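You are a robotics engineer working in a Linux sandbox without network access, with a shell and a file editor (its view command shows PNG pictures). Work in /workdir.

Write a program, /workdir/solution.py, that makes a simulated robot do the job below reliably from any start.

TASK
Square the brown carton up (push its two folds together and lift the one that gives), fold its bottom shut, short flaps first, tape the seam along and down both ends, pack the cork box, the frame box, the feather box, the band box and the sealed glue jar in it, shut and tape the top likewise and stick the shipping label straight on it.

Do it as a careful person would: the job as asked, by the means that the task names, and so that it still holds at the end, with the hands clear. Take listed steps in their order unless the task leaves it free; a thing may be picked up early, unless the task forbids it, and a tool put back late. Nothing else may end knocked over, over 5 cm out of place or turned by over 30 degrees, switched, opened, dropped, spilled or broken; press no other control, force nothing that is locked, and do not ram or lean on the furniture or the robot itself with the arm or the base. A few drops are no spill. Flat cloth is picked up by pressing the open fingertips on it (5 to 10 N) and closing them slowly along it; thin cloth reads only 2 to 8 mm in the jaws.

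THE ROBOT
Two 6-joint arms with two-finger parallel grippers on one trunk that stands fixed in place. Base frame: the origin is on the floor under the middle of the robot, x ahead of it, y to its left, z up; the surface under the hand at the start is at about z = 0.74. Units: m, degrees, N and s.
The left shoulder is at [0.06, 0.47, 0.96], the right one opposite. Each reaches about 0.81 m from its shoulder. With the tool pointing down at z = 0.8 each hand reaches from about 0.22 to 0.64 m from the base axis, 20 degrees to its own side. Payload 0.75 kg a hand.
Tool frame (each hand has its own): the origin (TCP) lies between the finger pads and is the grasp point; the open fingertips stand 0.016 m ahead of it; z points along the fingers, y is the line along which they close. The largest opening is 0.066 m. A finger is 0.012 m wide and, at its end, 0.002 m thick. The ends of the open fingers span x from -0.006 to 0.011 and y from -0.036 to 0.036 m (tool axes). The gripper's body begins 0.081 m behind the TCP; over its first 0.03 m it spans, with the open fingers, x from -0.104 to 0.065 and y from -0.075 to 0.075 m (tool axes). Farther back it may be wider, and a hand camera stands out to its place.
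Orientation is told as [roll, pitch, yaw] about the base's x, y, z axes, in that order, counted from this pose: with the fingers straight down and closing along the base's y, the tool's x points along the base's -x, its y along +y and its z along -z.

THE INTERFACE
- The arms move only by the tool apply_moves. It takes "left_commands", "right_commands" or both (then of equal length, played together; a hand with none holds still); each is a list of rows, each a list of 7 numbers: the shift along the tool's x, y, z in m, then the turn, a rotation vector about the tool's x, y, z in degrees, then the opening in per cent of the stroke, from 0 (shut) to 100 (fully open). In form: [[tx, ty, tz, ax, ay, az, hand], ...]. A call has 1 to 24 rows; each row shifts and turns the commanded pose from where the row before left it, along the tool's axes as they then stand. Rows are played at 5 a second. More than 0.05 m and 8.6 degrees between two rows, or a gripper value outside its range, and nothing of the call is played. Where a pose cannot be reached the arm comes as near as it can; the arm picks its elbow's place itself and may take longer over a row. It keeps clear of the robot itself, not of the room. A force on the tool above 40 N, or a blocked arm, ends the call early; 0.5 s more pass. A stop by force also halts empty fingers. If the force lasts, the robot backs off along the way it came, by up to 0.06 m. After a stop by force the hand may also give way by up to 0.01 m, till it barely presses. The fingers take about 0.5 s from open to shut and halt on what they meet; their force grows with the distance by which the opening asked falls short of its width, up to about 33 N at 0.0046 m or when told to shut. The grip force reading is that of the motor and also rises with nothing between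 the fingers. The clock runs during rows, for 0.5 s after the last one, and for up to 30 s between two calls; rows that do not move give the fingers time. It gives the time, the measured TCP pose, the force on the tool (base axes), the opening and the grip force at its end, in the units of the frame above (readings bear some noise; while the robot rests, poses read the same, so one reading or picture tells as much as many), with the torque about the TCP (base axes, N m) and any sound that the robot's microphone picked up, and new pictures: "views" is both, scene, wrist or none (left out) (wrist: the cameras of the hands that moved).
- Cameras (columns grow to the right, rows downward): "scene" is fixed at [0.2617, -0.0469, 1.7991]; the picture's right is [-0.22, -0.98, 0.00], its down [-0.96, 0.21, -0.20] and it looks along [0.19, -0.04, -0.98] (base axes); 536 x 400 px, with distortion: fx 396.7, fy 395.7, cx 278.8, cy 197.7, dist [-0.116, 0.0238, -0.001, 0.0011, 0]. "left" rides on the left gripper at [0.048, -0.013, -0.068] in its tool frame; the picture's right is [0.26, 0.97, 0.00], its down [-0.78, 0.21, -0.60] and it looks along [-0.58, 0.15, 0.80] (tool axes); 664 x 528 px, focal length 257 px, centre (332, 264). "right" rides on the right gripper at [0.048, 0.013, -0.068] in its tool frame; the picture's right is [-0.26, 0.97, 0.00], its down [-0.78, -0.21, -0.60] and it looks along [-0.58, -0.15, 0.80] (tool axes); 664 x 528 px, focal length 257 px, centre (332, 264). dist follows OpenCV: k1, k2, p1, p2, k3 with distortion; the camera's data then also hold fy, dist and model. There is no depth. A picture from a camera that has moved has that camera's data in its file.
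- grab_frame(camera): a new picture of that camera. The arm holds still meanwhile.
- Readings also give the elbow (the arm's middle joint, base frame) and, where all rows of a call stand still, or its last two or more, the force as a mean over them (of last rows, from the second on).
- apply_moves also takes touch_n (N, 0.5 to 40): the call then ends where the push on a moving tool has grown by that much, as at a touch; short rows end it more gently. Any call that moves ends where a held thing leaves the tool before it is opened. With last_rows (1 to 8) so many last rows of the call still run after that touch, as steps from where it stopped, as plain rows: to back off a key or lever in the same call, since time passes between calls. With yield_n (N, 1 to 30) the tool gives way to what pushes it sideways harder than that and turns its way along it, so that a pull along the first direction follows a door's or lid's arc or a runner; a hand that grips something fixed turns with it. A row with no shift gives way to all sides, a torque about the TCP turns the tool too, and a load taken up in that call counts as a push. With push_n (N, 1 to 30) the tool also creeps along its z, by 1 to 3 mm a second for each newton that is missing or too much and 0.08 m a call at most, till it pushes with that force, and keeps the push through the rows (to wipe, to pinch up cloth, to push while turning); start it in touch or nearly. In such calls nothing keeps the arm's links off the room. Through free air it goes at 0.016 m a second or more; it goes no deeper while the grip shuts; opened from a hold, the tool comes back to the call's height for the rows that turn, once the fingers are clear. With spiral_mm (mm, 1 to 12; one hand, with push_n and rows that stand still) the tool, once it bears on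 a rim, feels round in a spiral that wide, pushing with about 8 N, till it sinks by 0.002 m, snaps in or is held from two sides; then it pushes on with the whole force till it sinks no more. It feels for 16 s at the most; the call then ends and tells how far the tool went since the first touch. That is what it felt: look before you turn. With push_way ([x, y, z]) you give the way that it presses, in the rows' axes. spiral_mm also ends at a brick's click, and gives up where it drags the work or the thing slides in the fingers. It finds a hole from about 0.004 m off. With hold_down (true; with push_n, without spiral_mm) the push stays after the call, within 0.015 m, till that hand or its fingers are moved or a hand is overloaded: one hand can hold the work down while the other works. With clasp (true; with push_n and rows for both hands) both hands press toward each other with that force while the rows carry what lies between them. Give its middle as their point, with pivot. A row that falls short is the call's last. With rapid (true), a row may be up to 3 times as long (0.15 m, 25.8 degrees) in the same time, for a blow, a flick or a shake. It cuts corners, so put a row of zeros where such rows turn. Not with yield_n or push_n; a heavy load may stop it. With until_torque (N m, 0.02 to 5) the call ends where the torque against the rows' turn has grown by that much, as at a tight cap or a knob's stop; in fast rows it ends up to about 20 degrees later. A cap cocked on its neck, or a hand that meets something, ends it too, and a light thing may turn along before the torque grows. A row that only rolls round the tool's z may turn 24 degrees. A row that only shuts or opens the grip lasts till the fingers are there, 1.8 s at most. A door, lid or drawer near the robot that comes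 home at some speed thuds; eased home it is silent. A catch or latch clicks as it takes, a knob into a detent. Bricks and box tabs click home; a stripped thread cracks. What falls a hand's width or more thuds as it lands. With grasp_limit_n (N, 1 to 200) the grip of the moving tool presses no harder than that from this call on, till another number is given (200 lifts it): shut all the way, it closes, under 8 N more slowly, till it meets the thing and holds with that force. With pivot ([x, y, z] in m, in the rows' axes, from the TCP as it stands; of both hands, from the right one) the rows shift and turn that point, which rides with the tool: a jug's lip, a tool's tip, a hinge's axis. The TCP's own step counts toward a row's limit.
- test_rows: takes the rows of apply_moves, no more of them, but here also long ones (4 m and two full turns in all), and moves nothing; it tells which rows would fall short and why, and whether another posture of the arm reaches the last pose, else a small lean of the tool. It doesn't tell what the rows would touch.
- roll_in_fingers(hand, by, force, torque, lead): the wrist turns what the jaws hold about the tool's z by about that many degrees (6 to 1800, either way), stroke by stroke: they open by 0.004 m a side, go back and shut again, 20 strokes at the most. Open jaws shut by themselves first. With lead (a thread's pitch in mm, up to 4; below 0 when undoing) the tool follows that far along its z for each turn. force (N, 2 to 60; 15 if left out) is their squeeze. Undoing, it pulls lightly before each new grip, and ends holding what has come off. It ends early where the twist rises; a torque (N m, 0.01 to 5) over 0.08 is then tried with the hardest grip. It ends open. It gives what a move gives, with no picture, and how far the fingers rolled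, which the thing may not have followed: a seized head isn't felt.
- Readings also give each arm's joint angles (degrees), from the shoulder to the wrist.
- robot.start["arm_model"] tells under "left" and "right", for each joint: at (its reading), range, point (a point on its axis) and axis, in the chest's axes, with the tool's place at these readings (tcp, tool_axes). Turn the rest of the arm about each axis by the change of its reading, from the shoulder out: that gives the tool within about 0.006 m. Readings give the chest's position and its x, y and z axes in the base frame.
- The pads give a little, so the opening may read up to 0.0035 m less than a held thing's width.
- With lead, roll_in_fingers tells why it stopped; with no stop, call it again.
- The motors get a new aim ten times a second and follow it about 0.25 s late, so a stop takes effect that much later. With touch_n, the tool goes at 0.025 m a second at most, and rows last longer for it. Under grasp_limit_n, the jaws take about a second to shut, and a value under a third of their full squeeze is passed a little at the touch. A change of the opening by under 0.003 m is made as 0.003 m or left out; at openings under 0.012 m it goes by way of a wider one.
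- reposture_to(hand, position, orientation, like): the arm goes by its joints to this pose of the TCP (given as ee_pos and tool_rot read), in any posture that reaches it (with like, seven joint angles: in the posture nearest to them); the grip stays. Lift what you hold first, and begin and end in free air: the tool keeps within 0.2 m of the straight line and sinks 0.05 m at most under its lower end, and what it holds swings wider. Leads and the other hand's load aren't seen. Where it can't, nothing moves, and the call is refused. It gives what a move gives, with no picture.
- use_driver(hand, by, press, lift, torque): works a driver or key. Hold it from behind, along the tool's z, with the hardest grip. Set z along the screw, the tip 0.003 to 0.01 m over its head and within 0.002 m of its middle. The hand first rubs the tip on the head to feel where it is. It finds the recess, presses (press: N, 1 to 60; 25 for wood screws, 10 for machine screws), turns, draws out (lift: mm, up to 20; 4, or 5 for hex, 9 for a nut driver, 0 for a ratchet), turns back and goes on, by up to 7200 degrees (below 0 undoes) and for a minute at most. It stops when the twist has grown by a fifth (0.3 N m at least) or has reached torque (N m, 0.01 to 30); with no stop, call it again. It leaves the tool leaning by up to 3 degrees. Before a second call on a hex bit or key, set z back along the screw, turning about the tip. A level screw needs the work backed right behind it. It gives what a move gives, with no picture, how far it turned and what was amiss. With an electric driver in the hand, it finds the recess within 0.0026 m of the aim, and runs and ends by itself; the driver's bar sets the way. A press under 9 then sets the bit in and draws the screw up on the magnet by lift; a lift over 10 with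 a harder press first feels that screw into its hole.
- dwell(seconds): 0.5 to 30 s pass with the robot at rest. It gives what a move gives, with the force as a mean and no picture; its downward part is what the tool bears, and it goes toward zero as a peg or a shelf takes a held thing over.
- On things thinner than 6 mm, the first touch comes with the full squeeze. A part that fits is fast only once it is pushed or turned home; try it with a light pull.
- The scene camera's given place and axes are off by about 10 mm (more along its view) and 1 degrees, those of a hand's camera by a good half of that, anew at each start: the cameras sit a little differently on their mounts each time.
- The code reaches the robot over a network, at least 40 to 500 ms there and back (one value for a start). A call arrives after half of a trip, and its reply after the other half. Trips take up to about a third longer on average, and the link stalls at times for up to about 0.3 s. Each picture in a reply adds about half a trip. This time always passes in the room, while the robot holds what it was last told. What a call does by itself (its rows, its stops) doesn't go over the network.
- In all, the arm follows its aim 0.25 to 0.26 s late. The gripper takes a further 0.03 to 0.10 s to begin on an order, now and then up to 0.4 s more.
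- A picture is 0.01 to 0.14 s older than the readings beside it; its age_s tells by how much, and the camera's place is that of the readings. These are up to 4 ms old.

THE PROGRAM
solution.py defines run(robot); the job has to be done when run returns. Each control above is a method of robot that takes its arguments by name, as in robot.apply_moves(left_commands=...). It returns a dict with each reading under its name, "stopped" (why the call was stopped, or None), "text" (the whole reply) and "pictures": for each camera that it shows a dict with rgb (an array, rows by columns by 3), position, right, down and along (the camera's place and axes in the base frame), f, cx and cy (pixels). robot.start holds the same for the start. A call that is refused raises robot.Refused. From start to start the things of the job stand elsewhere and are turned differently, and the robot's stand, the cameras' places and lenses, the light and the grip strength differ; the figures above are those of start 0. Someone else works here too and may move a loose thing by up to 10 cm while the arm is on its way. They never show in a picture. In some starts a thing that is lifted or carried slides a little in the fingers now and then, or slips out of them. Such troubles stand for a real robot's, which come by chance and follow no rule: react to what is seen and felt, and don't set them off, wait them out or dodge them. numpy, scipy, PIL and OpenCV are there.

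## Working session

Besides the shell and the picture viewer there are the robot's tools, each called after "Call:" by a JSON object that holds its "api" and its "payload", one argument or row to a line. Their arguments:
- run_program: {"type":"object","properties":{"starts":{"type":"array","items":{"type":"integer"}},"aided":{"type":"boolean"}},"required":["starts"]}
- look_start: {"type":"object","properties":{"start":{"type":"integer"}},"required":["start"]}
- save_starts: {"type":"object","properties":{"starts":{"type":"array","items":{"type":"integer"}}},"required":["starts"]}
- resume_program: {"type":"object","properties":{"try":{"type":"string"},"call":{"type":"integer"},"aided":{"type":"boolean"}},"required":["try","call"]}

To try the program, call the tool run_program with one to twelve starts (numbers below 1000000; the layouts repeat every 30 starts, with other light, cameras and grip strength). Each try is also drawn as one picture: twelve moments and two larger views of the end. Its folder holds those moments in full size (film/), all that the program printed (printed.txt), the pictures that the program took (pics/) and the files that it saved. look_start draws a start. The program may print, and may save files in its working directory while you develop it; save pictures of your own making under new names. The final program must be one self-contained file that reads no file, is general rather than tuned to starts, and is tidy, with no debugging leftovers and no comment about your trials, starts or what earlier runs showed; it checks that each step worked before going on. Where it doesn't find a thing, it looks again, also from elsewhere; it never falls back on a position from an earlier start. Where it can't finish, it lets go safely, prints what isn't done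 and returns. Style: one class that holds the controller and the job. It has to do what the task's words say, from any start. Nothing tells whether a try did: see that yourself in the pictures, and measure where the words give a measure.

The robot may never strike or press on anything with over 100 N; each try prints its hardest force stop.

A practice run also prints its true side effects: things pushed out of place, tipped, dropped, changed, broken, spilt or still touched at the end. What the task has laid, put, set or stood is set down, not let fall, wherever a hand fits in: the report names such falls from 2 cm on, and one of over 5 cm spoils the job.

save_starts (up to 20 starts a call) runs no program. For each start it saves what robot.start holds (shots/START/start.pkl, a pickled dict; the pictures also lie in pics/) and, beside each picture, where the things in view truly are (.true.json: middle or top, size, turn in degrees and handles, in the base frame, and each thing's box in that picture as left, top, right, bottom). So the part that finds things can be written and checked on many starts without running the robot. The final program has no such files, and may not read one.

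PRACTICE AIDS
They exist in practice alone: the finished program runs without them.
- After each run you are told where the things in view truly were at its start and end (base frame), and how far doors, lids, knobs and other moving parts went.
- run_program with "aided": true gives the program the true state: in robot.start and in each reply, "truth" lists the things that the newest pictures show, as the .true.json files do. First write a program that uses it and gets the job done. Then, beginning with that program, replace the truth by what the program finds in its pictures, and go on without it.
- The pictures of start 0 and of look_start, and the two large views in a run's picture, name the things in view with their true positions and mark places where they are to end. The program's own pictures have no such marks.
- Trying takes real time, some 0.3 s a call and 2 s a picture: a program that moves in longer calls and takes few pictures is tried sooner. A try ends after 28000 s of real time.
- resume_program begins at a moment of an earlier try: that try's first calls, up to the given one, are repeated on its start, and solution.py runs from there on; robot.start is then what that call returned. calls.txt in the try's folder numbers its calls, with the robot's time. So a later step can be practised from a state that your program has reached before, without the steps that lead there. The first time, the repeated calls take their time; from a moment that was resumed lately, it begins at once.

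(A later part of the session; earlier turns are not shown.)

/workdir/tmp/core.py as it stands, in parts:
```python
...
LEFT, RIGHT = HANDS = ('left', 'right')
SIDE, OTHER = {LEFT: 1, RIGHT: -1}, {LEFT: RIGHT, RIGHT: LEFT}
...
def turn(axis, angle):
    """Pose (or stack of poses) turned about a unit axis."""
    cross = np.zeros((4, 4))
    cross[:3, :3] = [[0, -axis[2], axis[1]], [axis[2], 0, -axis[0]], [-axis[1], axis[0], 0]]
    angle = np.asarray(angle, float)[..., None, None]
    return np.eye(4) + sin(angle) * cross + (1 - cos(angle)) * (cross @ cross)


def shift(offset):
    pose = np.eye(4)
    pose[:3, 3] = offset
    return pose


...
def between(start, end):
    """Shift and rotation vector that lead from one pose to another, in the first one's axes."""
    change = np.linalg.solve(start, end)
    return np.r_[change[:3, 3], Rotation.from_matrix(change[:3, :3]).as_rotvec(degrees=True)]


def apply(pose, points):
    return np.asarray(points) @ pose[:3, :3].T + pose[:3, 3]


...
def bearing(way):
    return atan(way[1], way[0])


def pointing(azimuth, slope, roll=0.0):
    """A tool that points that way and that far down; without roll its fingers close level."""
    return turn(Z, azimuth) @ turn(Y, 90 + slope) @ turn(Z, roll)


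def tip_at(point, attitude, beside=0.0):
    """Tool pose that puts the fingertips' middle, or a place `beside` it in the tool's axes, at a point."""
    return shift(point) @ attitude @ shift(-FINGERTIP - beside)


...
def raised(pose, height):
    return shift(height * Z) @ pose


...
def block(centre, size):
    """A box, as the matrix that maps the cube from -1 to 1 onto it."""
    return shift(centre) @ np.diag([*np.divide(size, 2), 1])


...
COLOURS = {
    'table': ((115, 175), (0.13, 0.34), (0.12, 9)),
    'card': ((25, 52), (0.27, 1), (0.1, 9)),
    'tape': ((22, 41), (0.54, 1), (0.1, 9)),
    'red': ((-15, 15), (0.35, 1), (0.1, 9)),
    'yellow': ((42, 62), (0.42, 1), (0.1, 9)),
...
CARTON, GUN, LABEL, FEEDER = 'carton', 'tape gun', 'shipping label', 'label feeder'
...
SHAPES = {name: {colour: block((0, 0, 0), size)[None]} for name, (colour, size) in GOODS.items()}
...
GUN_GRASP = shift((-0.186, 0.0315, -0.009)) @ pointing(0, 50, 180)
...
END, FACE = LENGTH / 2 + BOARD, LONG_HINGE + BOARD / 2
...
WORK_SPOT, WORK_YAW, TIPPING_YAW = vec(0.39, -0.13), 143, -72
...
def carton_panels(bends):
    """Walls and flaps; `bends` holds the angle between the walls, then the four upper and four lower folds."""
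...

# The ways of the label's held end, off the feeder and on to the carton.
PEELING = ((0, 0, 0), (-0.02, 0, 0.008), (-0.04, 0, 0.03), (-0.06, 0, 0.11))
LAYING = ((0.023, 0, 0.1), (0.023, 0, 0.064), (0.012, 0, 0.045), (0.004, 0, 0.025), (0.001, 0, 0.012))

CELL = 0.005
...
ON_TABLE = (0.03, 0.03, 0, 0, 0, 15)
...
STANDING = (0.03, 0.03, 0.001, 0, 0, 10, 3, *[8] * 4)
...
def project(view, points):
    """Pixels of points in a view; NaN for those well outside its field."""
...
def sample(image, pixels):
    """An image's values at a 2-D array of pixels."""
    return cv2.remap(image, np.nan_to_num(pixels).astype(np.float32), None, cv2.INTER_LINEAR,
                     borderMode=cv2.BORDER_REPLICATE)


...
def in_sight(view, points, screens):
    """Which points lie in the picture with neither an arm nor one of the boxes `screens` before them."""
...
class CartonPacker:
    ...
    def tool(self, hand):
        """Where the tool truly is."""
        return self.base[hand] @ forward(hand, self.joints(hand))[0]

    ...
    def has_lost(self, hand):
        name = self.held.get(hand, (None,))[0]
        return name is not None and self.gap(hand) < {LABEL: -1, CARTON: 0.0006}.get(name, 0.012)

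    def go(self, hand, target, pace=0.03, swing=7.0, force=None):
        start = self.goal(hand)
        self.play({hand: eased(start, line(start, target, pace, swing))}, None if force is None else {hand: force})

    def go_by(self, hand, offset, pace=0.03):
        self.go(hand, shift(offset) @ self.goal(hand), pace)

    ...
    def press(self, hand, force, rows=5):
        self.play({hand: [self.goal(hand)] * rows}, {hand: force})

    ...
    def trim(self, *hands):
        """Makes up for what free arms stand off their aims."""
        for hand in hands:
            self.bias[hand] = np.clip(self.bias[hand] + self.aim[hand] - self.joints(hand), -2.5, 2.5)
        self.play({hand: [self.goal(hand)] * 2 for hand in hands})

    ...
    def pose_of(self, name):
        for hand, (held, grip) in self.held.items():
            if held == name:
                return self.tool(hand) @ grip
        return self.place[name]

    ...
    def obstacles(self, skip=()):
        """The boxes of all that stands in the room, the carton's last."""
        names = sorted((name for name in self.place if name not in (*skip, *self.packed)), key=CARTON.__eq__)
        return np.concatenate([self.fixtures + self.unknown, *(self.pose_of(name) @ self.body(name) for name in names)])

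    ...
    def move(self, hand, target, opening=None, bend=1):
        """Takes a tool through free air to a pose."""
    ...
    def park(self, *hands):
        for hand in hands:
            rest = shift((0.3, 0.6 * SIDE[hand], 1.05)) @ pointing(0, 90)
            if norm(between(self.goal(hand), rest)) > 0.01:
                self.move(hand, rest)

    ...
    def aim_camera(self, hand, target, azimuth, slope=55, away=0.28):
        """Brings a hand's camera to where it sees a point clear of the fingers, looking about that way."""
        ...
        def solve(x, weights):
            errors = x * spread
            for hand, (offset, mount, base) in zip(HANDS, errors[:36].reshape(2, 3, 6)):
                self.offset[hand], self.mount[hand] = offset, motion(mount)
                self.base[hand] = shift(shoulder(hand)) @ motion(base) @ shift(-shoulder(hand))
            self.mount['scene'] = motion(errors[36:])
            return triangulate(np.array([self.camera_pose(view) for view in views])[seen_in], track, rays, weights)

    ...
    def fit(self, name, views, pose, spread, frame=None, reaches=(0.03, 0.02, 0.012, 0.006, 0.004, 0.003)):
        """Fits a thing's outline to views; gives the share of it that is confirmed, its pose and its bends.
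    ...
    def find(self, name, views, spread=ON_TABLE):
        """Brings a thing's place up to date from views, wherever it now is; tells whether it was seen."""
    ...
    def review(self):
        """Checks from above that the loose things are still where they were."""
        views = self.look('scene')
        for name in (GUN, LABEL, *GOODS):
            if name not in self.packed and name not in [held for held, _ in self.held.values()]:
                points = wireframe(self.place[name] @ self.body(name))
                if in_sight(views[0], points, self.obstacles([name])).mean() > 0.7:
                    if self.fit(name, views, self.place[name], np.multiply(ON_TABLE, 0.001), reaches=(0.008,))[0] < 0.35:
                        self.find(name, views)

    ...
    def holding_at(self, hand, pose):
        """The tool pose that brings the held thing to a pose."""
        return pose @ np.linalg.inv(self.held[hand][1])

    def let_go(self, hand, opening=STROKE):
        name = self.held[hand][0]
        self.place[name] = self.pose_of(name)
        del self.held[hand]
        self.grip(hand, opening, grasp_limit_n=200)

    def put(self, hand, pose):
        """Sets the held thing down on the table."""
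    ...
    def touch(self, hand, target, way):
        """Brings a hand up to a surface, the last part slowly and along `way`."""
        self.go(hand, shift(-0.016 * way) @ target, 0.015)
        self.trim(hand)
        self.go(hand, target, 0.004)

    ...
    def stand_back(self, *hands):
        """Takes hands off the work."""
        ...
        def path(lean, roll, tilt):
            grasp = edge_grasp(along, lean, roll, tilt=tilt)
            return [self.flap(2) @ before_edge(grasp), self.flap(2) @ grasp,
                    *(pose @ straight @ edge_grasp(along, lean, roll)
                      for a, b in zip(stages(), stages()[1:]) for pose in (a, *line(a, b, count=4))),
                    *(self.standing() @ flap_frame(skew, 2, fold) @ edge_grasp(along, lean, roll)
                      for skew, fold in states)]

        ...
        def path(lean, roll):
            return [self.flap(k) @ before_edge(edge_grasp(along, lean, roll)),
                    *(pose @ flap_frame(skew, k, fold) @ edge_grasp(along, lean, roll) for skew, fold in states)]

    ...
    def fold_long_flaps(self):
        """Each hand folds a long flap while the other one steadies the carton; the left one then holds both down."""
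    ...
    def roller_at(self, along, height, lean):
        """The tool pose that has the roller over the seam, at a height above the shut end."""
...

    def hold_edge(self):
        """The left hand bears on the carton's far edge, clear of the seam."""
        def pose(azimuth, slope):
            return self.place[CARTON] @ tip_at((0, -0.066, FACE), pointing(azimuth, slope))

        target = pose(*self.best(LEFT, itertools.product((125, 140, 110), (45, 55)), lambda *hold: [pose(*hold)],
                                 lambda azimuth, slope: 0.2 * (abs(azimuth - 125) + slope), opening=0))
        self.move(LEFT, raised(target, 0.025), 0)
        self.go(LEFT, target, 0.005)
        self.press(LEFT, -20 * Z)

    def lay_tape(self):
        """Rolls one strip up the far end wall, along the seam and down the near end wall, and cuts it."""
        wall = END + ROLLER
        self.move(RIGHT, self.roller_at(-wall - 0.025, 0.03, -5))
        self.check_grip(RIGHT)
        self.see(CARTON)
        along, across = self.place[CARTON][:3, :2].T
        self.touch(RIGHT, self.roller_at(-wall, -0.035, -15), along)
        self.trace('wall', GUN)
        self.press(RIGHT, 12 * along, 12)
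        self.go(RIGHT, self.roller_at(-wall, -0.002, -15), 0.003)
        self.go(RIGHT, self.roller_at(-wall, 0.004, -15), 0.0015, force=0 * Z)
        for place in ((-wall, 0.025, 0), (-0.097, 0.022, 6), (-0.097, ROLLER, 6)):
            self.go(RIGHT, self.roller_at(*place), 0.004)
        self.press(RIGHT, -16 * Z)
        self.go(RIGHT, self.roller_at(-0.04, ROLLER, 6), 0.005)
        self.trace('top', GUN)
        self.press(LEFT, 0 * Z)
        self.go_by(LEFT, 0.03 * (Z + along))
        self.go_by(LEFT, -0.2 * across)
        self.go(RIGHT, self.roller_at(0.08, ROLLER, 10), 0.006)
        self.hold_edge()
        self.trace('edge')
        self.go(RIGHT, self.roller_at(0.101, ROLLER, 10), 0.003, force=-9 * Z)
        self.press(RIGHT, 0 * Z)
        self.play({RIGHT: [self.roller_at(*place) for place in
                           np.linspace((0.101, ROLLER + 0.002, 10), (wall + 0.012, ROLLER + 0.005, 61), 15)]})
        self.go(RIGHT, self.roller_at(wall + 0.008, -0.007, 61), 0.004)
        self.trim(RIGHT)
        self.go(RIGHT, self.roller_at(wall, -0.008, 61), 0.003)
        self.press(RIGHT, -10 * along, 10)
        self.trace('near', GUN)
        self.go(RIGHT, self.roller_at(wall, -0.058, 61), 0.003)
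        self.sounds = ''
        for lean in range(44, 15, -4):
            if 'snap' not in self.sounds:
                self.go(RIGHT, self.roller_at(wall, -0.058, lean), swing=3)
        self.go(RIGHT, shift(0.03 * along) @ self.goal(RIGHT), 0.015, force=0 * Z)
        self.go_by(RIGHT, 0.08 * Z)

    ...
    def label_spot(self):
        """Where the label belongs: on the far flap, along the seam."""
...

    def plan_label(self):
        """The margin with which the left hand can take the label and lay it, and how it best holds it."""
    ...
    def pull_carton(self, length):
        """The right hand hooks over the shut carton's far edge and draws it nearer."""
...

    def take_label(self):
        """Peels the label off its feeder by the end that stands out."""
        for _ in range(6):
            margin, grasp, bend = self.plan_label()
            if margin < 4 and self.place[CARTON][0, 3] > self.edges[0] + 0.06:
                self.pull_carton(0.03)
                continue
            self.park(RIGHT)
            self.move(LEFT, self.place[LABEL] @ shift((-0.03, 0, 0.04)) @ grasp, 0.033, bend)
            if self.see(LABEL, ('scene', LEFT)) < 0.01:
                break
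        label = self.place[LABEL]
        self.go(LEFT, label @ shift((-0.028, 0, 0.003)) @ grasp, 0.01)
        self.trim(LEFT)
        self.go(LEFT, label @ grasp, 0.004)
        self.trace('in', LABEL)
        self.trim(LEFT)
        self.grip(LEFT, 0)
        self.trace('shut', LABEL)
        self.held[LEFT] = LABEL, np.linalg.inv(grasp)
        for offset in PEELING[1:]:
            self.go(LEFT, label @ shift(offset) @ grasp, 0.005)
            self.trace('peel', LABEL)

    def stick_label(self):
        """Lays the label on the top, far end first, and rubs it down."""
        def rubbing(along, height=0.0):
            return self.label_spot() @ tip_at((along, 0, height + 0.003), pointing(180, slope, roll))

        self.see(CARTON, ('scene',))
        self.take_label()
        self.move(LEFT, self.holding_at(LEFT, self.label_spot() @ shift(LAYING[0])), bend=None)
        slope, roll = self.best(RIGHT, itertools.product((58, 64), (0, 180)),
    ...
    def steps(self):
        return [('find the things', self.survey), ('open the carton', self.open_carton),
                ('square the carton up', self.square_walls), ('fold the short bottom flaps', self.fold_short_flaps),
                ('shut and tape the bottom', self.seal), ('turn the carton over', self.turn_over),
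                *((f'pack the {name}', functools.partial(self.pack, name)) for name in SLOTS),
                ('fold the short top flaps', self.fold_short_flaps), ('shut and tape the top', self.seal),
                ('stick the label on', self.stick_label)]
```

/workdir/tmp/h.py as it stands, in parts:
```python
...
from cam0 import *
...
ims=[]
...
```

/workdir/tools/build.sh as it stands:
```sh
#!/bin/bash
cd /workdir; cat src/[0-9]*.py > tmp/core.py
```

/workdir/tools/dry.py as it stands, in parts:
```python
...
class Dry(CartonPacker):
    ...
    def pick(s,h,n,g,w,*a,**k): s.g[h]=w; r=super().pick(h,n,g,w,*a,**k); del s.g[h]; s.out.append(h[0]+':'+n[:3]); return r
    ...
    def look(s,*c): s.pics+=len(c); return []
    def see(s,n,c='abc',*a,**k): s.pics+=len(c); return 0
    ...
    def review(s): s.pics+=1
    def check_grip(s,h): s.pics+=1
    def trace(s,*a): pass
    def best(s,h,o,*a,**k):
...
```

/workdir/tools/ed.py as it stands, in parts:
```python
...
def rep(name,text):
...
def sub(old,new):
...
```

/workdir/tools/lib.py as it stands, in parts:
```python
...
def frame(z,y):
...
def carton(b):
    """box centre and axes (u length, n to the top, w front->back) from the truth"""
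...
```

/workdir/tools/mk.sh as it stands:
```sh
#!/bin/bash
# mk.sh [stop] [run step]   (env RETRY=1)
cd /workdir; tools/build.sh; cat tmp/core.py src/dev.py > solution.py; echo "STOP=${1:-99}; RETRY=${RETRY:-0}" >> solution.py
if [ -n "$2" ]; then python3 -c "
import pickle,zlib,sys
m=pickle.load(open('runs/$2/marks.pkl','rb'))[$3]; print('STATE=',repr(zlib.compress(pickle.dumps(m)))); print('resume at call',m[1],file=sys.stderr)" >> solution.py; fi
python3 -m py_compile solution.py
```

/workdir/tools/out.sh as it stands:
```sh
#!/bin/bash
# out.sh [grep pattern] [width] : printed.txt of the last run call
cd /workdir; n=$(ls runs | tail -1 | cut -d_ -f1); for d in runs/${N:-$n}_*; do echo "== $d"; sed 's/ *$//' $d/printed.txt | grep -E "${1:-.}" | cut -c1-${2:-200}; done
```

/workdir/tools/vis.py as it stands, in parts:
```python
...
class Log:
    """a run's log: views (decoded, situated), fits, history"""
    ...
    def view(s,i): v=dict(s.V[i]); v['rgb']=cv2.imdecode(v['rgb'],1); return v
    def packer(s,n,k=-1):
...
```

View /workdir/tmp/a.png

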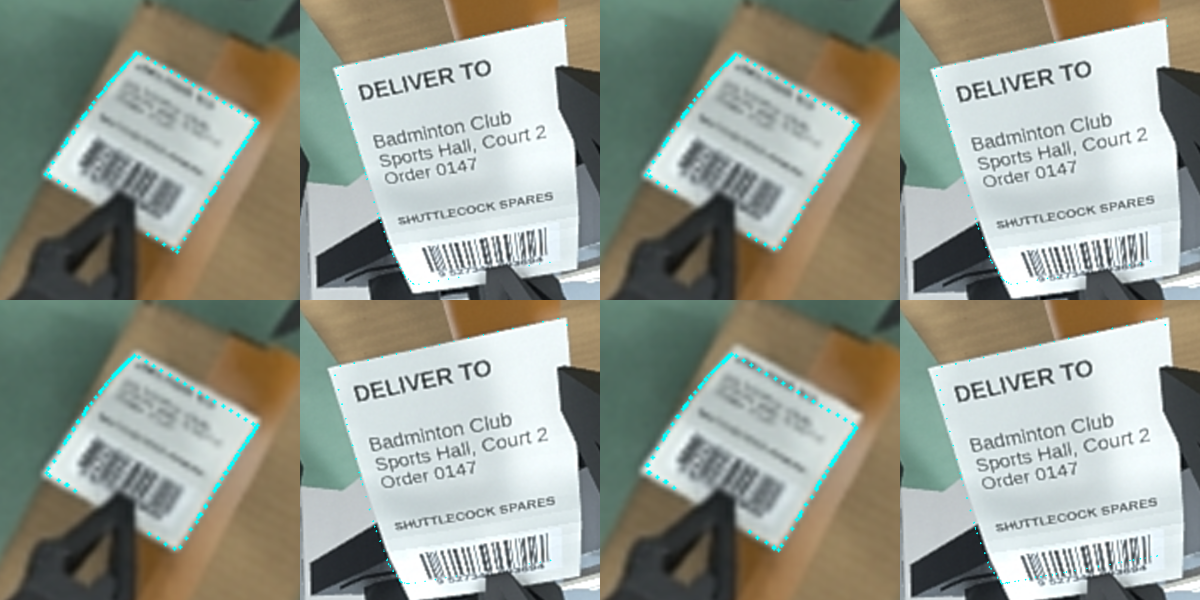

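```bash
cd /workdir && cat > exp/lab1.py <<'EOF'
import sys; sys.path.insert(0,'/workdir/tools')
from vis import *
import core
L=Log('086_start0')
P,f=L.packer(738)
V=[L.view(i) for i,v in enumerate(L.V) if v['n']==738]
P.place[CARTON]=f[5][1]
def drooping(b):
    strips, joint = [], shift(-0.045 * X) @ turn(Y, 25) @ shift(-0.012 * X)
    for bend in b:
        joint = joint @ turn(Y, bend) @ shift(0.0285 * X)
        strips.append(joint @ block(-0.01425 * X, (0.029, 0.076, 0.0004)))
    return np.array(strips)
for tip in ((0,8,4,1),(0,12,6,2),(0,15,7,2),(0,19,9,2),(0,25,12,3)):
    core.SHAPES[LABEL]={'white':drooping(tip)}
    p=P.pose_of(LABEL); fr=P.tool(LEFT)
    for vs in (V[:1],[V[0],V[2]]):
        sh,q,_=P.fit(LABEL,vs,p,(0.01, 0.0005, 0.01, 0.5, 10, 0.5),fr)
        print(tip,[v['camera'] for v in vs],'%.2f'%sh,between(p,q)*[1e3,1e3,1e3,1,1,1], bearing(q[:3,1])-90)
EOF
python3 exp/lab1.py; python3 tools/h.py 086_start0 727 731 l
```

```text
(0, 8, 4, 1) ['scene'] 0.89 [-4.528 -0.352  1.999 -1.171  0.116 -2.56 ] -43.25270223682557
(0, 8, 4, 1) ['scene', 'right'] 0.93 [-0.73  -0.368 -0.641 -1.154  0.77  -3.049] -43.73486589946324
(0, 12, 6, 2) ['scene'] 0.94 [ 1.286 -0.473 -0.196 -1.073 -0.308 -2.345] -43.04063730816973
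(0, 12, 6, 2) ['scene', 'right'] 0.95 [-0.785 -0.113  2.037 -1.104 -1.198 -2.373] -43.07778302165364
(0, 15, 7, 2) ['scene'] 0.87 [ 7.369 -0.753 -3.23  -0.929 -0.117 -2.125] -42.818234089091646
(0, 15, 7, 2) ['scene', 'right'] 0.87 [-1.751  0.39   2.243 -0.751 -0.918 -1.893] -42.589616288417446
(0, 19, 9, 2) ['scene'] 0.91 [-0.749  0.142  0.698 -0.474 -0.221 -1.456] -42.14494603929537
(0, 19, 9, 2) ['scene', 'right'] 0.87 [-2.381  0.718  2.298 -0.496 -0.665 -1.533] -42.22389547586488
(0, 25, 12, 3) ['scene'] 0.86 [-0.598  0.327  0.578 -0.373 -0.187 -1.266] -41.954396432305444
(0, 25, 12, 3) ['scene', 'right'] 0.84 [-1.668  1.368  1.53   0.105 -0.418 -0.555] -41.23809667530509
727 t1723 take_label/trim | l 489,150,827 e 0,-1,0 F -2,3,3 g33.1
728 t1725 take_label/go | l 515,140,824 e 0,1,-1 F -5,4,4 g33.1
729 t1726 take_label/trim | l 515,140,824 e 1,0,0 F -4,5,3 g33.1
730 t1727 take_label/grip | l 515,140,824 e 4,-1,8 F -8,8,12 g0.0
731 t1729 take_label/go | l 496,147,832 e 2,-0,-1 F 6,-4,-6 g0.0
```

```bash
cd /workdir && cat > tmp/e.py <<'EOF'
import sys; sys.path.insert(0,'tools')
from ed import *
sub('''# The ways of the label's held end, off the feeder and on to the carton.
PEELING = ((0, 0, 0), (-0.02, 0, 0.008), (-0.04, 0, 0.03), (-0.06, 0, 0.11))
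LAYING = ((0.023, 0, 0.1), (0.023, 0, 0.064), (0.012, 0, 0.045), (0.004, 0, 0.025), (0.001, 0, 0.012))
''','''def drooping_label():
    """The label as it hangs from the fingers."""
    strips, end = [], shift(-0.045 * X) @ turn(Y, 25) @ shift(-0.012 * X)
    for bend in (0, 12, 6, 2):
        end = end @ turn(Y, bend) @ shift(0.0285 * X)
        strips.append(end @ block(-0.014 * X, (0.029, 0.076, 0.0004)))
    return np.array(strips)


# The ways of the label's held end, off the feeder and on to the carton.
PEELING = ((0, 0, 0.006), (-0.02, 0, 0.012), (-0.04, 0, 0.03), (-0.06, 0, 0.11))
LAYING = ((0.023, 0, 0.1), (0.023, 0, 0.064), (0.012, 0, 0.045), (0.004, 0, 0.025), (0.001, 0, 0.012))
''')
rep('parts','''
    def holds(self, name):
        return any(held == name for held, _ in self.held.values())

    def parts(self, name, bends=None):
        """A thing's boxes by their colour, in its own frame."""
        if name == CARTON:
            return {'card': carton_panels(self.bends if bends is None else bends)}
        return {'white': drooping_label()} if name == LABEL and self.holds(LABEL) else SHAPES[name]
''')
sub("name not in self.packed and name not in [held for held, _ in self.held.values()]:","name not in self.packed and not self.holds(name):")
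rep('check_grip','''
    def check_grip(self, hand, *cameras):
        """Sees how a thing has slid between the pads; tells whether it was seen there."""
        name, grip = self.held[hand]
        views = self.look(*cameras or [hand])
        tool = self.tool(hand)
        share, pose, _ = self.fit(name, views, tool @ grip, (0.01, 0.0005, 0.01, 0.5, 10, 0.5), tool)
        if self.has_lost(hand):
            raise RuntimeError(f'the {name} slipped out of the fingers')
        if share > 0.4:
            self.held[hand] = name, np.linalg.solve(tool, pose)
        self.trace('grip %.2f %s' % (share, (between(tool @ grip, pose) * np.repeat([1e3, 1], 3)).round()), name)
        return share > 0.4
''')
rep('take_label','''
    def take_label(self):
        """Peels the label off its feeder by the end that stands out."""
        for _ in range(6):
            margin, grasp, bend = self.plan_label()
            if margin < 4 and self.place[CARTON][0, 3] > self.edges[0] + 0.06:
                self.pull_carton(0.03)
                continue
            self.park(RIGHT)
            self.move(LEFT, self.place[LABEL] @ shift((-0.03, 0, 0.04)) @ grasp, 0.033, bend)
            if self.see(LABEL, ('scene', LEFT)) < 0.01:
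                break
        start, *way = (self.place[LABEL] @ shift(offset) @ grasp for offset in PEELING)
        self.go(LEFT, shift(-0.028 * self.place[LABEL][:3, 0]) @ start, 0.01)
        self.trim(LEFT)
        self.go(LEFT, start, 0.004)
        self.grip(LEFT, 0)
        self.trace('shut', LABEL)
        self.held[LEFT] = LABEL, np.linalg.inv(grasp)
        for pose in way:
            self.go(LEFT, pose, 0.005)
''')
rep('stick_label','''
    def over_label(self, along, height, slope, roll):
        return self.label_spot() @ tip_at((along, 0, height + 0.003), pointing(180, slope, roll))

    def rubbing_hold(self):
        return self.best(RIGHT, itertools.product((58, 64), (0, 180)),
                         lambda *hold: [self.over_label(along, 0, *hold) for along in (0.07, -0.055)],
                         opening=0.058, skip=(LEFT, LABEL))

    def lay_label(self):
        """Lays the label on the top, far end first, and presses it on before the left hand lets go."""
        self.see(CARTON, ('scene',))
        if not self.holds(LABEL):
            self.take_label()
        for _ in range(4):
            hold = self.rubbing_hold()
            self.move(LEFT, self.holding_at(LEFT, self.label_spot() @ shift(LAYING[0])), bend=None)
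            self.move(RIGHT, self.over_label(0.09, 0.08, *hold), 0.058)
            if self.see(CARTON, ('scene', RIGHT)) < 0.01:
                break
        self.trim(LEFT)
        if not self.check_grip(LEFT, 'scene', RIGHT):
            del self.held[LEFT]
            raise RuntimeError('the label is not in the fingers')
        for offset in LAYING:
            self.go(LEFT, self.holding_at(LEFT, self.label_spot() @ shift(offset)), 0.005)
        for along in (0.045, 0.015):
            self.touch(RIGHT, self.over_label(along, 0, *hold), -Z)
            self.press(RIGHT, -10 * Z)
            if along < 0.03:
                self.let_go(LEFT, 0.012)
                self.place[LABEL] = self.label_spot()
                self.go_by(LEFT, -0.03 * self.label_spot()[:3, 0], 0.005)
                self.go_by(LEFT, 0.06 * (Z - self.label_spot()[:3, 0]))
            self.go(RIGHT, self.over_label(along, 0.025, *hold), 0.008, force=0 * Z)
        self.trace('free', LABEL)

    def rub_label(self):
        """The right hand rubs the label down while the left one holds the carton."""
        hold = self.rubbing_hold()
        self.hold_top(0.092, -0.03, (170, 150, 130))
        for opening in (0.058, 0.018):
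            self.move(RIGHT, self.over_label(0.052, 0.025, *hold), opening)
            self.touch(RIGHT, self.over_label(0.052, 0, *hold), -Z)
            self.press(RIGHT, -7 * Z)
            self.go(RIGHT, self.over_label(-0.055, 0, *hold), 0.004)
            self.trace('rubbed', LABEL)
            self.go(RIGHT, self.over_label(-0.05, 0.025, *hold), 0.008, force=0 * Z)
        self.stand_back(*HANDS)
        self.see(CARTON, ('scene',))
        share, pose, _ = self.fit(LABEL, self.look('scene'), raised(self.label_spot(), 0.001), ON_TABLE)
        self.trace('label %.2f %s' % (share, between(self.label_spot(), pose)), LABEL)
        if share < 0.6 or abs(between(self.label_spot(), pose)[5]) > 6:
            raise RuntimeError('the label does not lie straight on the carton')
''')
rep('hold_edge','''
    def hold_top(self, along, across, azimuths):
        """The left hand bears on the shut carton, pointing the first of some ways if it can."""
        def pose(azimuth, slope):
            return self.place[CARTON] @ tip_at((along, across, FACE), pointing(azimuth, slope))

        target = pose(*self.best(LEFT, itertools.product(azimuths, (45, 55)), lambda *hold: [pose(*hold)],
                                 lambda azimuth, slope: 0.2 * (abs(azimuth - azimuths[0]) + slope), opening=0))
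        self.move(LEFT, raised(target, 0.025), 0)
        self.go(LEFT, target, 0.005)
        self.press(LEFT, -20 * Z)
''')
sub("self.hold_edge()","self.hold_top(0, -0.066, (125, 140, 110))")
sub("('stick the label on', self.stick_label)]","('lay the label on', self.lay_label), ('rub the label down', self.rub_label)]")
EOF
python3 tmp/e.py; sed -i 's/def check_grip(s,h): s.pics+=1/def check_grip(s,h,*c): s.pics+=1; return True\n    def see_fold(s,k,v): return 90\n    def find(s,*a,**k): return True/' tools/dry.py; tools/mk.sh 99 086_start0 13
```

```text
resume at call 719
```

Call:
{"api": "resume_program", "payload": {
  "try": "086_start0",
  "call": 719,
  "aided": true
}}

```text
start 0: the program ran to its end; ended at 1835 s after 63 calls; force stops 0; side effects: none; picture: runs/087_start0/film.png
truly, at the start (base frame, m): brown carton middle [0.39, -0.174, 0.742], turned -68.0 degrees; cork box middle [0.325, 0.031, 0.753], turned 174.0 degrees; brown carton inside top [0.348, -0.191, 0.818], turned -68.0 degrees; frame box middle [0.448, 0.032, 0.76], turned 171.0 degrees; feather box middle [0.336, 0.216, 0.755], turned 150.0 degrees; band box middle [0.481, 0.24, 0.754], turned 179.0 degrees; sealed glue jar middle [0.467, 0.149, 0.759], turned -27.0 degrees; shipping label middle [0.568, 0.125, 0.815], turned -110.0 degrees; brown carton left bottom flap middle [0.3, -0.178, 0.748], turned to 0.0 degrees (shut 90.0, open 0.0); brown carton left wall middle [0.378, -0.146, 0.748], turned to 2.0 degrees (shut 90.0, open 0.0); brown carton front bottom flap middle [0.307, -0.208, 0.742], turned to 0.0 degrees (shut 90.0, open 0.0); brown carton left top flap middle [0.457, -0.115, 0.748], turned to 0.0 degrees (shut 90.0, open 0.0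); brown carton front top flap middle [0.472, -0.141, 0.742], turned to 0.0 degrees (shut 90.0, open 0.0); brown carton back bottom flap middle [0.363, -0.347, 0.751], turned to 0.0 degrees (shut 90.0, open 0.0); brown carton back wall middle [0.446, -0.313, 0.751], turned to 178.0 degrees (shut 90.0, open 0.0); label feeder middle [0.593, 0.116, 0.777], turned -110.0 degrees
truly, at the end (base frame, m): brown carton middle [0.438, -0.065, 0.792], turned -41.0 degrees; shipping label middle [0.409, -0.102, 0.845], turned -131.0 degrees; glued skirt middle [0.355, -0.758, 0.781], turned 90.0 degrees; glued skirt middle [0.445, -0.758, 0.781], turned 90.0 degrees; red tape gun middle [0.474, -0.523, 0.769], turned 12.0 degrees; glued skirt middle [0.4, -0.842, 0.781], turned 90.0 degrees; glued skirt middle [0.535, -0.758, 0.781], turned 90.0 degrees; glued skirt middle [0.49, -0.842, 0.781], turned 90.0 degrees; blank cork middle [0.335, -0.934, 0.757], turned -90.0 degrees
truly, parts that move: brown carton left bottom flap turns from 90 (shut) to 0 (open) degrees: 0 at the start, 0 to 89.7 on the way, 89.7 at the end; brown carton left wall turns from 90 (shut) to 0 (open) degrees: 2 at the start, 2 to 87.9 on the way, 87.8 at the end; brown carton front bottom flap turns from 90 (shut) to 0 (open) degrees: 0 at the start, 0 to 90 on the way, 90 at the end; brown carton left top flap turns from 90 (shut) to 0 (open) degrees: 0 at the start, 0 to 92.8 on the way, 92.6 at the end; brown carton front top flap turns from 90 (shut) to 0 (open) degrees: 0 at the start, -28.5 to 90.4 on the way, 90.4 at the end; brown carton back bottom flap turns from 90 (shut) to 0 (open) degrees: 0 at the start, 0 to 90 on the way, 90 at the end; brown carton back wall turns from 90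 (shut) to 0 (open) degrees: 178 at the start, 92.1 to 178 on the way, 92.2 at the end; brown carton right top flap turns from 90 (shut) to 0 (open) degrees: 87.3 at the start, 87.2 to 91.4 on the way, 90.9 at the end
```

```bash
cd /workdir && tools/out.sh . 220; cat tools/tape.py; N=083 tools/out.sh 'wall|near|top|edge|snap|rip' 200 | tail -22
```

```text
== runs/087_start0
STEP 13 lay the label on call 719 11:51:36 cpu 0 pics 0
  720 see carto sh0.63 x1 d1 at 397,-126,795/-40 nz90 err 1,-2,-1/-0.4 sq 88(92) rb90 rt91
  725 see shipp sh0.96 x1 d1 yaw -20(-20.4) off 1,-0,0 tilt0 [0.814, 0.816]
  729 shut yaw -20(-20.4) off 2,0,8 tilt0 [0.815, 0.83] l e2,1,3 F-10,9,11
  735 see carto sh0.77 x1 d4 at 397,-126,795/-40 nz90 err -1,1,-1/-0.5 sq 88(92) ft90 rt91 lt93 bt90
  737 grip 0.96 [ 1. -3.  1.  0. -1.  0.] yaw -40(-40.6) off -9,1,-29 tilt39 [0.885, 0.951] l e-1,-1,2 F4,-8,-3 r e2,0,1 F-12,-6,-1
  755 free yaw -42(-40.8) off 0,-3,1 tilt0 [0.844, 0.845] l e-1,-0,-0 F2,-6,-3 r e-1,0,-1 F2,1,-2
STEP 14 rub the label down call 755 11:53:04 cpu 1 pics 7
  765 rubbed yaw -41(-40.8) off -1,-2,1 tilt0 [0.844, 0.845] l e2,-2,2 F-3,4,24 r e17,-16,0 F20,-9,4
  773 rubbed yaw -41(-40.8) off -1,-2,1 tilt0 [0.844, 0.845] l e2,-1,2 F-2,2,24 r e16,-16,0 F19,-7,5
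  781 see carto sh0.66 x1 d4 ?
  782 label 0.95 [-0.005  0.     0.001  0.     0.    -0.312] yaw -41(-40.8) off -1,-2,1 tilt0 [0.844, 0.845]
ALL DONE 782
END 11:54:27 cpu 2 pics 9
"""tape.py run:callcam ... : unfolded strip (far wall, top, near wall) as seen in logged views"""
import sys; sys.path.insert(0,'/workdir/tools')
from vis import *
import re
ims=[]; logs={}
for a in sys.argv[1:]:
    if ':' in a: run,a=a.split(':')
    n,c=re.match(r'(\d+)(\w*)',a).groups(); L=logs[run]=logs.get(run) or Log(run); P,f=L.packer(int(n))
    C=f[5][1] if f[1]==CARTON else P.place[CARTON]
    if C[2,2]<-.5: C=C@turn(Y,180)
    s,y=np.meshgrid(np.arange(-.21,.21,.0007),np.arange(.07,-.07,-.0007)); pts=apply(C,np.stack([np.clip(s,-END,END),y,FACE-np.maximum(abs(s)-END,0)],-1))
    for i,v in enumerate(L.V):
        if v['n']==int(n) and v['camera'][0] in (c or 'slr'):
            v=L.view(i); im=sample(v['rgb'],project(v,pts)); ok=in_sight(v,pts.reshape(-1,3),(C@block((0,0,0),(.213,.153,.1)))[None]).reshape(s.shape); im[~ok]=0
            h=cv2.cvtColor(cv2.GaussianBlur((im*v['gains']).astype(np.float32),(0,0),2),cv2.COLOR_RGB2HSV)[...,0]; g=cv2.applyColorMap(np.uint8(np.clip((h-18)*9,0,255)),cv2.COLORMAP_JET); g[~ok]=0
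            im[100,::6]=255; im[::4,[145,455,74,526]]=255; ims+=[im,g]
sheet(ims,2)
== runs/083_start0
  NOTE 187 ['stopped in row 3 (left hand): the held thing left the tool; the commanded pose is now the measured one']
  NOTE 189 ['stopped in row 3 (left hand): the held thing left the tool; the commanded pose is now the measured one']
  NOTE 208 ['stopped in row 3 (right hand): the held thing left the tool; the commanded pose is now the measured one']
  NOTE 210 ['stopped in row 3 (right hand): the held thing left the tool; the commanded pose is now the measured one']
  226 near at 399,-134,869/143 nz-90 err -7,-1,0/-1.0 sq 89(89) bb90 rb90 lb90 bt2 l e6,-1,2 F4,-3,6 r e2,1,-1 F4,-0,8
  250 wall err -3,1,-5/-3 tilt89 l e1,-1,2 F1,-0,22 r e2,-3,-1 F11,2,-2
  NOTE 251 ['heard: rip']
  NOTE 252 ['heard: rip']
  NOTE 253 ['heard: rip']
  NOTE 258 ['heard: rip, rip']
  258 top err -1,0,-3/-1 tilt89 l e1,-1,2 F1,0,22 r e2,-6,-2 F6,2,8
  NOTE 262 ['heard: rip, rip, rip, rip']
  266 edge at 402,-133,869/143 nz-90 err -1,-1,0/-0.6 sq 88(87) fb90 rb90 lb90 bb90 l e0,-2,3 F7,-8,22 r e4,-4,-3 F-1,-4,7
  NOTE 267 ['heard: rip']
  NOTE 273 ['heard: rip']
  273 near err 2,1,-0/1 tilt91 l e0,-2,3 F8,-9,23 r e3,-2,-1 F-6,13,-6
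  NOTE 274 ['heard: rip, rip']
  NOTE 289 ['heard: snap']
```

```bash
cd /workdir && cat > tmp/e.py <<'EOF'
import sys; sys.path.insert(0,'tools')
from ed import *
sub('''            self.move(RIGHT, self.over_label(0.052, 0.025, *hold), opening)
            self.touch(RIGHT, self.over_label(0.052, 0, *hold), -Z)
            self.press(RIGHT, -7 * Z)
            self.go(RIGHT, self.over_label(-0.055, 0, *hold), 0.004)
            self.trace('rubbed', LABEL)
            self.go(RIGHT, self.over_label(-0.05, 0.025, *hold), 0.008, force=0 * Z)
''','''            self.move(RIGHT, self.over_label(-0.05, 0.025, *hold), opening)
            self.touch(RIGHT, self.over_label(-0.05, 0, *hold), -Z)
            self.press(RIGHT, -12 * Z)
            self.go(RIGHT, self.over_label(0.06, 0, *hold), 0.004)
            self.trace('rubbed', LABEL)
            self.go(RIGHT, self.over_label(0.055, 0.025, *hold), 0.008, force=0 * Z)
''')
rep('tinted','''
def hsv(view):
    """A view's hues (with red at 0, not at 360), saturations and values."""
    balanced = cv2.GaussianBlur((view['rgb'] * view['gains']).astype(np.float32), (0, 0), 0.6)
    image = cv2.cvtColor(balanced, cv2.COLOR_RGB2HSV)
    image[..., 0] = (image[..., 0] + 60) % 360 - 60
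    return image


def tinted(view, colour):
    """How surely each pixel has a colour, from 0 to 1."""
    if colour not in view:
        image, (low, high) = hsv(view), np.array(COLOURS[colour], np.float32).T
        inside = np.minimum(image - low, high - image) / np.float32([4, 0.04, 0.04])
        view[colour] = np.clip(inside.min(-1) + 0.5, 0, 1)
    return view[colour]
''')
sub("self.roller_at(-wall, -0.035, -15)","self.roller_at(-wall, -0.044, -15)")
sub("self.roller_at(wall, -0.058, 61)","self.roller_at(wall, -0.049, 61)")
sub("self.roller_at(wall, -0.058, lean)","self.roller_at(wall, -0.049, lean)")
rep('seal','''
    def taped_share(self, views, start, end):
        """The share of a stretch of the seam, carried on down the end walls, that is redder than the card beside it."""
        along, across = np.meshgrid(np.arange(start, end, 0.002), np.outer((0.007, 0.012, 0.034, 0.039), (1, -1)))
        spots = np.stack([np.clip(along, -END, END), across, FACE - np.maximum(np.abs(along) - END, 0)], -1)
        points, votes = apply(self.place[CARTON], spots), [False]
        for view in views:
            seen = in_sight(view, points.reshape(-1, 3), self.obstacles()).reshape(along.shape).all(0)
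            hue = sample(hsv(view), project(view, points))[..., 0]
            votes += list(cv2.blur(hue[4:] - hue[:4], (3, 1)).mean(0)[seen] > 2)
        return np.mean(votes)

    def inspect_tape(self):
        """Checks that the flaps stay shut and that the tape runs along the seam and down both ends."""
        for hand, side in SIDE.items():
            self.aim_camera(hand, apply(self.place[CARTON], side * END * X), WORK_YAW - 90 - 90 * side, 40)
        views = self.look('scene', *HANDS)
        if not self.find(CARTON, views, STANDING):
            raise RuntimeError('the flaps do not stay shut')
        limits = (-END - 0.034, -END - 0.003, END + 0.003, END + 0.034)
        shares = [self.taped_share(views, *stretch) for stretch in zip(limits, limits[1:])]
        self.trace('tape %s %s' % (np.round(shares, 2), self.bends.round()))
        self.bends[1:5] = 90
        if min(shares) < 0.6:
            raise RuntimeError('the tape does not run all the way')

    def seal(self):
        """Folds the long flaps down and tapes the seam."""
        if self.bends[[1, 3]].min() < 80:
            self.fold_long_flaps()
        else:
            self.hold_top(0.055, 0, (180, 160, 140))
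        if not any(self.pick(RIGHT, GUN, GUN_GRASP, 0.022, 200) for _ in range(5)):
            raise RuntimeError('the tape gun cannot be picked up')
        self.lay_tape()
        self.stand_back(LEFT)
        self.put(RIGHT, self.place[GUN])
        self.inspect_tape()
''')
EOF
python3 tmp/e.py; sed -i 's/    def see_fold(s,k,v): return 90/&\n    def taped_share(s,*a): return 1/' tools/dry.py; tools/build.sh
cat > exp/tp.py <<'EOF'
import sys; sys.path.insert(0,'/workdir/tools')
from vis import *
for run,ns in (('086_start0',range(650,770)),('083_start0',range(226,300))):
    L=Log(run)
    for i,v in enumerate(L.V):
        if v['n'] in ns:
            P,f=L.packer(v['n'])
            if f[1]==CARTON: P.place[CARTON]=f[5][1]
            P.bends[1:5]=90
            lim=(-END - 0.034, -END - 0.003, END + 0.003, END + 0.034)
            print(run[:3],v['n'],v['camera'][0],np.round([P.taped_share([L.view(i)],*s) for s in zip(lim,lim[1:])],2),end=' | ')
EOF
python3 exp/tp.py; time python3 tools/dry.py 3 14
```

```text
086 660 s [0. 0. 0.] | 086 660 l [0.   0.08 0.  ] | 086 660 r [0. 0. 0.] | 086 662 r [0. 0. 0.] | 086 662 s [0. 0. 0.] | 086 665 r [0. 0. 0.] | 086 672 r [0. 0. 0.] | 086 673 s [0.67 0.11 0.  ] | 086 673 l [0.   0.08 0.  ] | 086 673 r [0. 0. 0.] | 086 712 r [0. 0. 0.] | 086 718 r [0. 0. 0.] | 086 718 s [0.67 0.99 0.75] | 086 719 s [0.67 0.99 0.75] | 086 720 s [0.67 0.99 0.75] | 086 725 s [0.67 0.99 0.75] | 086 725 l [0.   0.99 0.  ] | 086 736 s [0.67 0.96 0.  ] | 086 736 r [0.   0.98 0.  ] | 086 738 s [0.67 0.96 0.  ] | 086 738 l [0. 0. 0.] | 086 738 r [0.   0.98 0.  ] | 086 743 s [0.67 0.97 0.  ] | 086 743 l [0. 0. 0.] | 086 743 r [0.   0.98 0.  ] | 086 765 s [0.   0.84 0.75] | 086 765 r [0. 0. 0.] | 086 767 s [0.   0.55 0.75] | 083 234 s [0.67 0.06 0.  ]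 | 083 234 l [0. 0. 0.] | 083 234 r [0. 0. 0.] | 083 236 r [0. 0. 0.] | 083 236 s [0.67 0.06 0.  ] | 083 239 r [0. 0. 0.] | 083 246 r [0. 0. 0.] | 083 247 s [0.67 0.06 0.  ] | 083 247 l [0. 0. 0.] | 083 247 r [0. 0. 0.] | 083 292 r [0. 0. 0.] | 083 298 r [0. 0. 0.] | 083 298 s [0.67 0.99 0.  ] | 083 299 s [0.67 0.99 0.75] | 0 14s c592 p214 (0.39,-0.13,143) HIT fold_long_flaps:1612 r -9 -7 HIT fold_long_flaps:1614 r -9 -7 r:tap l:cor r:cor l:fea r:fea l:ban r:ban l:glu r:glu l:fra r:fra r:tap HIT take_label:1887 l -36 -15 HIT rub_label:1931 r -3 -1 HIT rub_label:1932 r -7 -1 HIT r
1 13s c621 p224 (0.37,-0.15,143) HIT fold_long_flaps:1612 r -9 -7 HIT fold_long_flaps:1614 r -9 -7 r:tap l:cor r:cor l:fea r:fea l:ban r:ban l:glu r:glu l:fra r:fra r:tap HIT take_label:1887 l -36 -15 HIT rub_label:1931 r -3 -1 HIT rub_label:1932 r -7 -1 HIT r
2 11s c620 p222 (0.39,-0.13,143) HIT fold_long_flaps:1612 r -9 -7 HIT fold_long_flaps:1614 r -9 -7 r:tap l:cor r:cor l:fea r:fea l:ban r:ban l:glu r:glu l:fra r:fra r:tap HIT take_label:1887 l -36 -15 HIT rub_label:1931 r -3 -1 HIT rub_label:1932 r -7 -1 HIT r
3 8s c384 p153 (0.38,-0.19,100) HIT fold_long_flaps:1612 r -9 -7 HIT fold_long_flaps:1614 r -9 -7 r:tap l:cor r:cor l:fea r:fea l:ban r:ban r:glu ERR RuntimeError('the frame box cannot be taken to the carton') pack:1839
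4 12s c593 p215 (0.39,-0.13,143) HIT fold_long_flaps:1612 r -9 -7 HIT fold_long_flaps:1614 r -9 -7 r:tap l:cor r:cor l:fea r:fea l:ban r:ban l:glu r:glu l:fra r:fra r:tap HIT take_label:1887 l -36 -15 HIT rub_label:1931 r -3 -1 HIT rub_label:1932 r -7 -1 HIT r
5 11s c579 p208 (0.39,-0.13,143) HIT fold_long_flaps:1612 r -9 -7 HIT fold_long_flaps:1614 r -9 -7 r:tap l:cor r:cor l:fea r:fea l:ban r:ban l:glu r:glu l:fra r:fra r:tap HIT take_label:1887 l -36 -15 HIT rub_label:1931 r -3 -1 HIT rub_label:1932 r -7 -1 HIT r
6 8s c351 p134 (0.38,-0.19,100) HIT fold_long_flaps:1612 r -9 -7 HIT fold_long_flaps:1614 r -9 -7 r:tap HIT carry:1737 l -11 -16 l:cor r:cor l:fea r:fea ERR RuntimeError('the band box cannot be taken to the carton') pack:1839
7 12s c574 p207 (0.39,-0.13,143) HIT fold_long_flaps:1612 r -9 -7 HIT fold_long_flaps:1614 r -9 -7 r:tap HIT clasp:1753 r -12 -50 l:cor r:cor l:fea r:fea l:ban r:ban l:glu r:glu l:fra r:fra r:tap HIT take_label:1887 l -36 -15 HIT rub_label:1931 r -3 -1 HIT rub
8 15s c600 p215 (0.39,-0.13,143) HIT fold_long_flaps:1612 r -9 -7 HIT fold_long_flaps:1614 r -9 -7 r:tap l:cor r:cor l:fea r:fea l:ban r:ban l:glu r:glu l:fra r:fra r:tap HIT take_label:1887 l -36 -15 HIT rub_label:1931 r -3 -1 HIT rub_label:1932 r -7 -1 HIT r
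9 11s c573 p208 (0.39,-0.13,143) HIT fold_long_flaps:1612 r -9 -7 HIT fold_long_flaps:1614 r -9 -7 r:tap l:cor r:cor l:fea r:fea l:ban r:ban r:glu l:fra r:fra r:tap HIT take_label:1887 l -36 -15 HIT rub_label:1931 r -3 -1 HIT rub_label:1932 r -7 -1 HIT rub_lab
10 13s c593 p215 (0.39,-0.13,143) HIT fold_long_flaps:1612 r -9 -7 HIT fold_long_flaps:1614 r -9 -7 r:tap l:cor r:cor l:fea r:fea l:ban r:ban l:glu r:glu l:fra r:fra r:tap HIT take_label:1887 l -36 -15 HIT rub_label:1931 r -3 -1 HIT rub_label:1932 r -7 -1 HIT 
11 12s c578 p207 (0.39,-0.13,143) HIT fold_long_flaps:1612 r -9 -7 HIT fold_long_flaps:1614 r -9 -7 r:tap HIT carry:1737 r -11 -50 HIT clasp:1753 r -13 -37 l:cor r:cor l:fea r:fea l:ban r:ban l:glu r:glu l:fra r:fra r:tap HIT take_label:1887 l -36 -15 HIT rub_
12 12s c575 p208 (0.39,-0.13,143) HIT fold_long_flaps:1612 r -9 -7 HIT fold_long_flaps:1614 r -9 -7 r:tap l:cor r:cor r:fea l:ban r:ban l:glu r:glu r:fra r:tap HIT take_label:1887 l -36 -15 HIT rub_label:1931 r -3 -1 HIT rub_label:1932 r -7 -1 HIT rub_label:19
13 13s c577 p208 (0.39,-0.13,143) HIT fold_long_flaps:1612 r -9 -7 HIT fold_long_flaps:1614 r -9 -7 r:tap l:cor r:cor l:fea r:fea l:ban r:ban l:glu r:glu l:fra r:fra r:tap HIT take_label:1887 l -36 -15 HIT rub_label:1931 r -3 -1 HIT rub_label:1932 r -7 -1 HIT 
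14 12s c575 p208 (0.39,-0.13,143) HIT fold_long_flaps:1612 r -9 -7 HIT fold_long_flaps:1614 r -9 -7 r:tap l:cor r:cor l:fea r:fea l:ban r:ban l:glu r:glu l:fra r:fra r:tap HIT take_label:1887 l -36 -15 HIT rub_label:1931 r -3 -1 HIT rub_label:1932 r -7 -1 HIT 
15 10s c588 p215 (0.39,-0.13,143) HIT fold_long_flaps:1612 r -9 -7 HIT fold_long_flaps:1614 r -9 -7 r:tap l:cor r:cor l:fea r:fea l:ban r:ban l:glu r:glu r:fra r:tap HIT take_label:1887 l -36 -15 HIT rub_label:1931 r -3 -1 HIT rub_label:1932 r -7 -1 HIT rub_la
16 12s c592 p215 (0.39,-0.13,143) HIT fold_long_flaps:1612 r -9 -7 HIT fold_long_flaps:1614 r -9 -7 r:tap l:cor r:cor l:fea r:fea l:ban r:ban l:glu r:glu l:fra r:fra r:tap HIT take_label:1887 l -36 -15 HIT rub_label:1931 r -3 -1 HIT rub_label:1932 r -7 -1 HIT 
17 10s c578 p208 (0.39,-0.13,143) HIT fold_long_flaps:1612 r -9 -7 HIT fold_long_flaps:1614 r -9 -7 r:tap l:cor r:cor l:fea r:fea l:ban r:ban l:glu r:glu l:fra r:fra r:tap HIT take_label:1887 l -36 -15 HIT rub_label:1931 r -3 -1 HIT rub_label:1932 r -7 -1 HIT 
18 15s c575 p208 (0.39,-0.13,143) HIT fold_long_flaps:1612 r -9 -7 HIT fold_long_flaps:1614 r -9 -7 r:tap l:cor r:cor l:fea r:fea l:ban r:ban l:glu r:glu l:fra r:fra r:tap HIT take_label:1887 l -36 -15 HIT rub_label:1931 r -3 -1 HIT rub_label:1932 r -7 -1 HIT 
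19 13s c550 p196 (0.39,-0.13,143) HIT fold_long_flaps:1612 r -9 -7 HIT fold_long_flaps:1614 r -9 -7 r:tap r:cor l:fea r:fea l:ban r:ban l:glu r:glu l:fra r:fra r:tap HIT take_label:1887 l -36 -15 HIT rub_label:1931 r -3 -1 HIT rub_label:1932 r -7 -1 HIT rub_la
20 14s c574 p208 (0.39,-0.13,143) HIT fold_long_flaps:1612 r -9 -7 HIT fold_long_flaps:1614 r -9 -7 r:tap l:cor r:cor l:fea r:fea l:ban r:ban l:glu r:glu l:fra r:fra r:tap HIT take_label:1887 l -36 -15 HIT rub_label:1931 r -3 -1 HIT rub_label:1932 r -7 -1 HIT 
21 16s c599 p215 (0.39,-0.13,143) HIT fold_long_flaps:1612 r -9 -7 HIT fold_long_flaps:1614 r -9 -7 r:tap l:cor r:cor l:fea r:fea l:ban r:ban l:glu r:glu l:fra r:fra r:tap HIT take_label:1887 l -36 -15 HIT rub_label:1931 r -3 -1 HIT rub_label:1932 r -7 -1 HIT 
22 12s c596 p215 (0.39,-0.13,143) HIT fold_long_flaps:1612 r -9 -7 HIT fold_long_flaps:1614 r -9 -7 r:tap l:cor r:cor l:fea r:fea l:ban r:ban l:glu r:glu l:fra r:fra r:tap HIT take_label:1887 l -36 -15 HIT rub_label:1931 r -3 -1 HIT rub_label:1932 r -7 -1 HIT 
23 11s c600 p215 (0.39,-0.13,143) HIT fold_long_flaps:1612 r -9 -7 HIT fold_long_flaps:1614 r -9 -7 r:tap l:cor r:cor l:fea r:fea l:ban r:ban l:glu r:glu r:fra r:tap HIT take_label:1887 l -36 -15 HIT rub_label:1931 r -3 -1 HIT rub_label:1932 r -7 -1 HIT rub_la
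24 9s c554 p201 (0.39,-0.13,143) HIT fold_long_flaps:1612 r -9 -7 HIT fold_long_flaps:1614 r -9 -7 r:tap l:cor r:cor l:fea r:fea r:ban r:glu l:fra r:fra r:tap HIT take_label:1887 l -36 -15 HIT rub_label:1931 r -3 -1 HIT rub_label:1932 r -7 -1 HIT rub_label:193
25 12s c558 p201 (0.39,-0.13,143) HIT fold_long_flaps:1612 r -9 -7 HIT fold_long_flaps:1614 r -9 -7 r:tap r:cor l:fea r:fea l:ban r:ban l:glu r:glu l:fra r:fra r:tap HIT take_label:1887 l -36 -15 HIT rub_label:1931 r -3 -1 HIT rub_label:1932 r -7 -1 HIT rub_la
26 11s c579 p208 (0.39,-0.13,143) HIT fold_long_flaps:1612 r -9 -7 HIT fold_long_flaps:1614 r -9 -7 r:tap l:cor r:cor l:fea r:fea l:ban r:ban r:glu l:fra r:fra r:tap HIT take_label:1887 l -36 -15 HIT rub_label:1931 r -3 -1 HIT rub_label:1932 r -7 -1 HIT rub_la
27 10s c589 p215 (0.39,-0.13,143) HIT fold_long_flaps:1612 r -9 -7 HIT fold_long_flaps:1614 r -9 -7 r:tap l:cor r:cor l:fea r:fea l:ban r:ban r:glu l:fra r:fra r:tap HIT take_label:1887 l -36 -15 HIT rub_label:1931 r -3 -1 HIT rub_label:1932 r -7 -1 HIT rub_la
28 13s c575 p208 (0.39,-0.13,143) HIT fold_long_flaps:1612 r -9 -7 HIT fold_long_flaps:1614 r -9 -7 r:tap l:cor r:cor l:fea r:fea l:ban r:ban l:glu r:glu l:fra r:fra r:tap HIT take_label:1887 l -36 -15 HIT rub_label:1931 r -3 -1 HIT rub_label:1932 r -7 -1 HIT 
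29 10s c582 p215 (0.39,-0.13,143) HIT fold_long_flaps:1612 r -9 -7 HIT fold_long_flaps:1614 r -9 -7 r:tap l:cor r:cor l:fea r:fea l:ban r:ban r:glu l:fra r:fra r:tap HIT take_label:1887 l -36 -15 HIT rub_label:1931 r -3 -1 HIT rub_label:1932 r -7 -1 HIT rub_la
real	2m59.861s
user	5m44.603s
sys	0m10.884s
```

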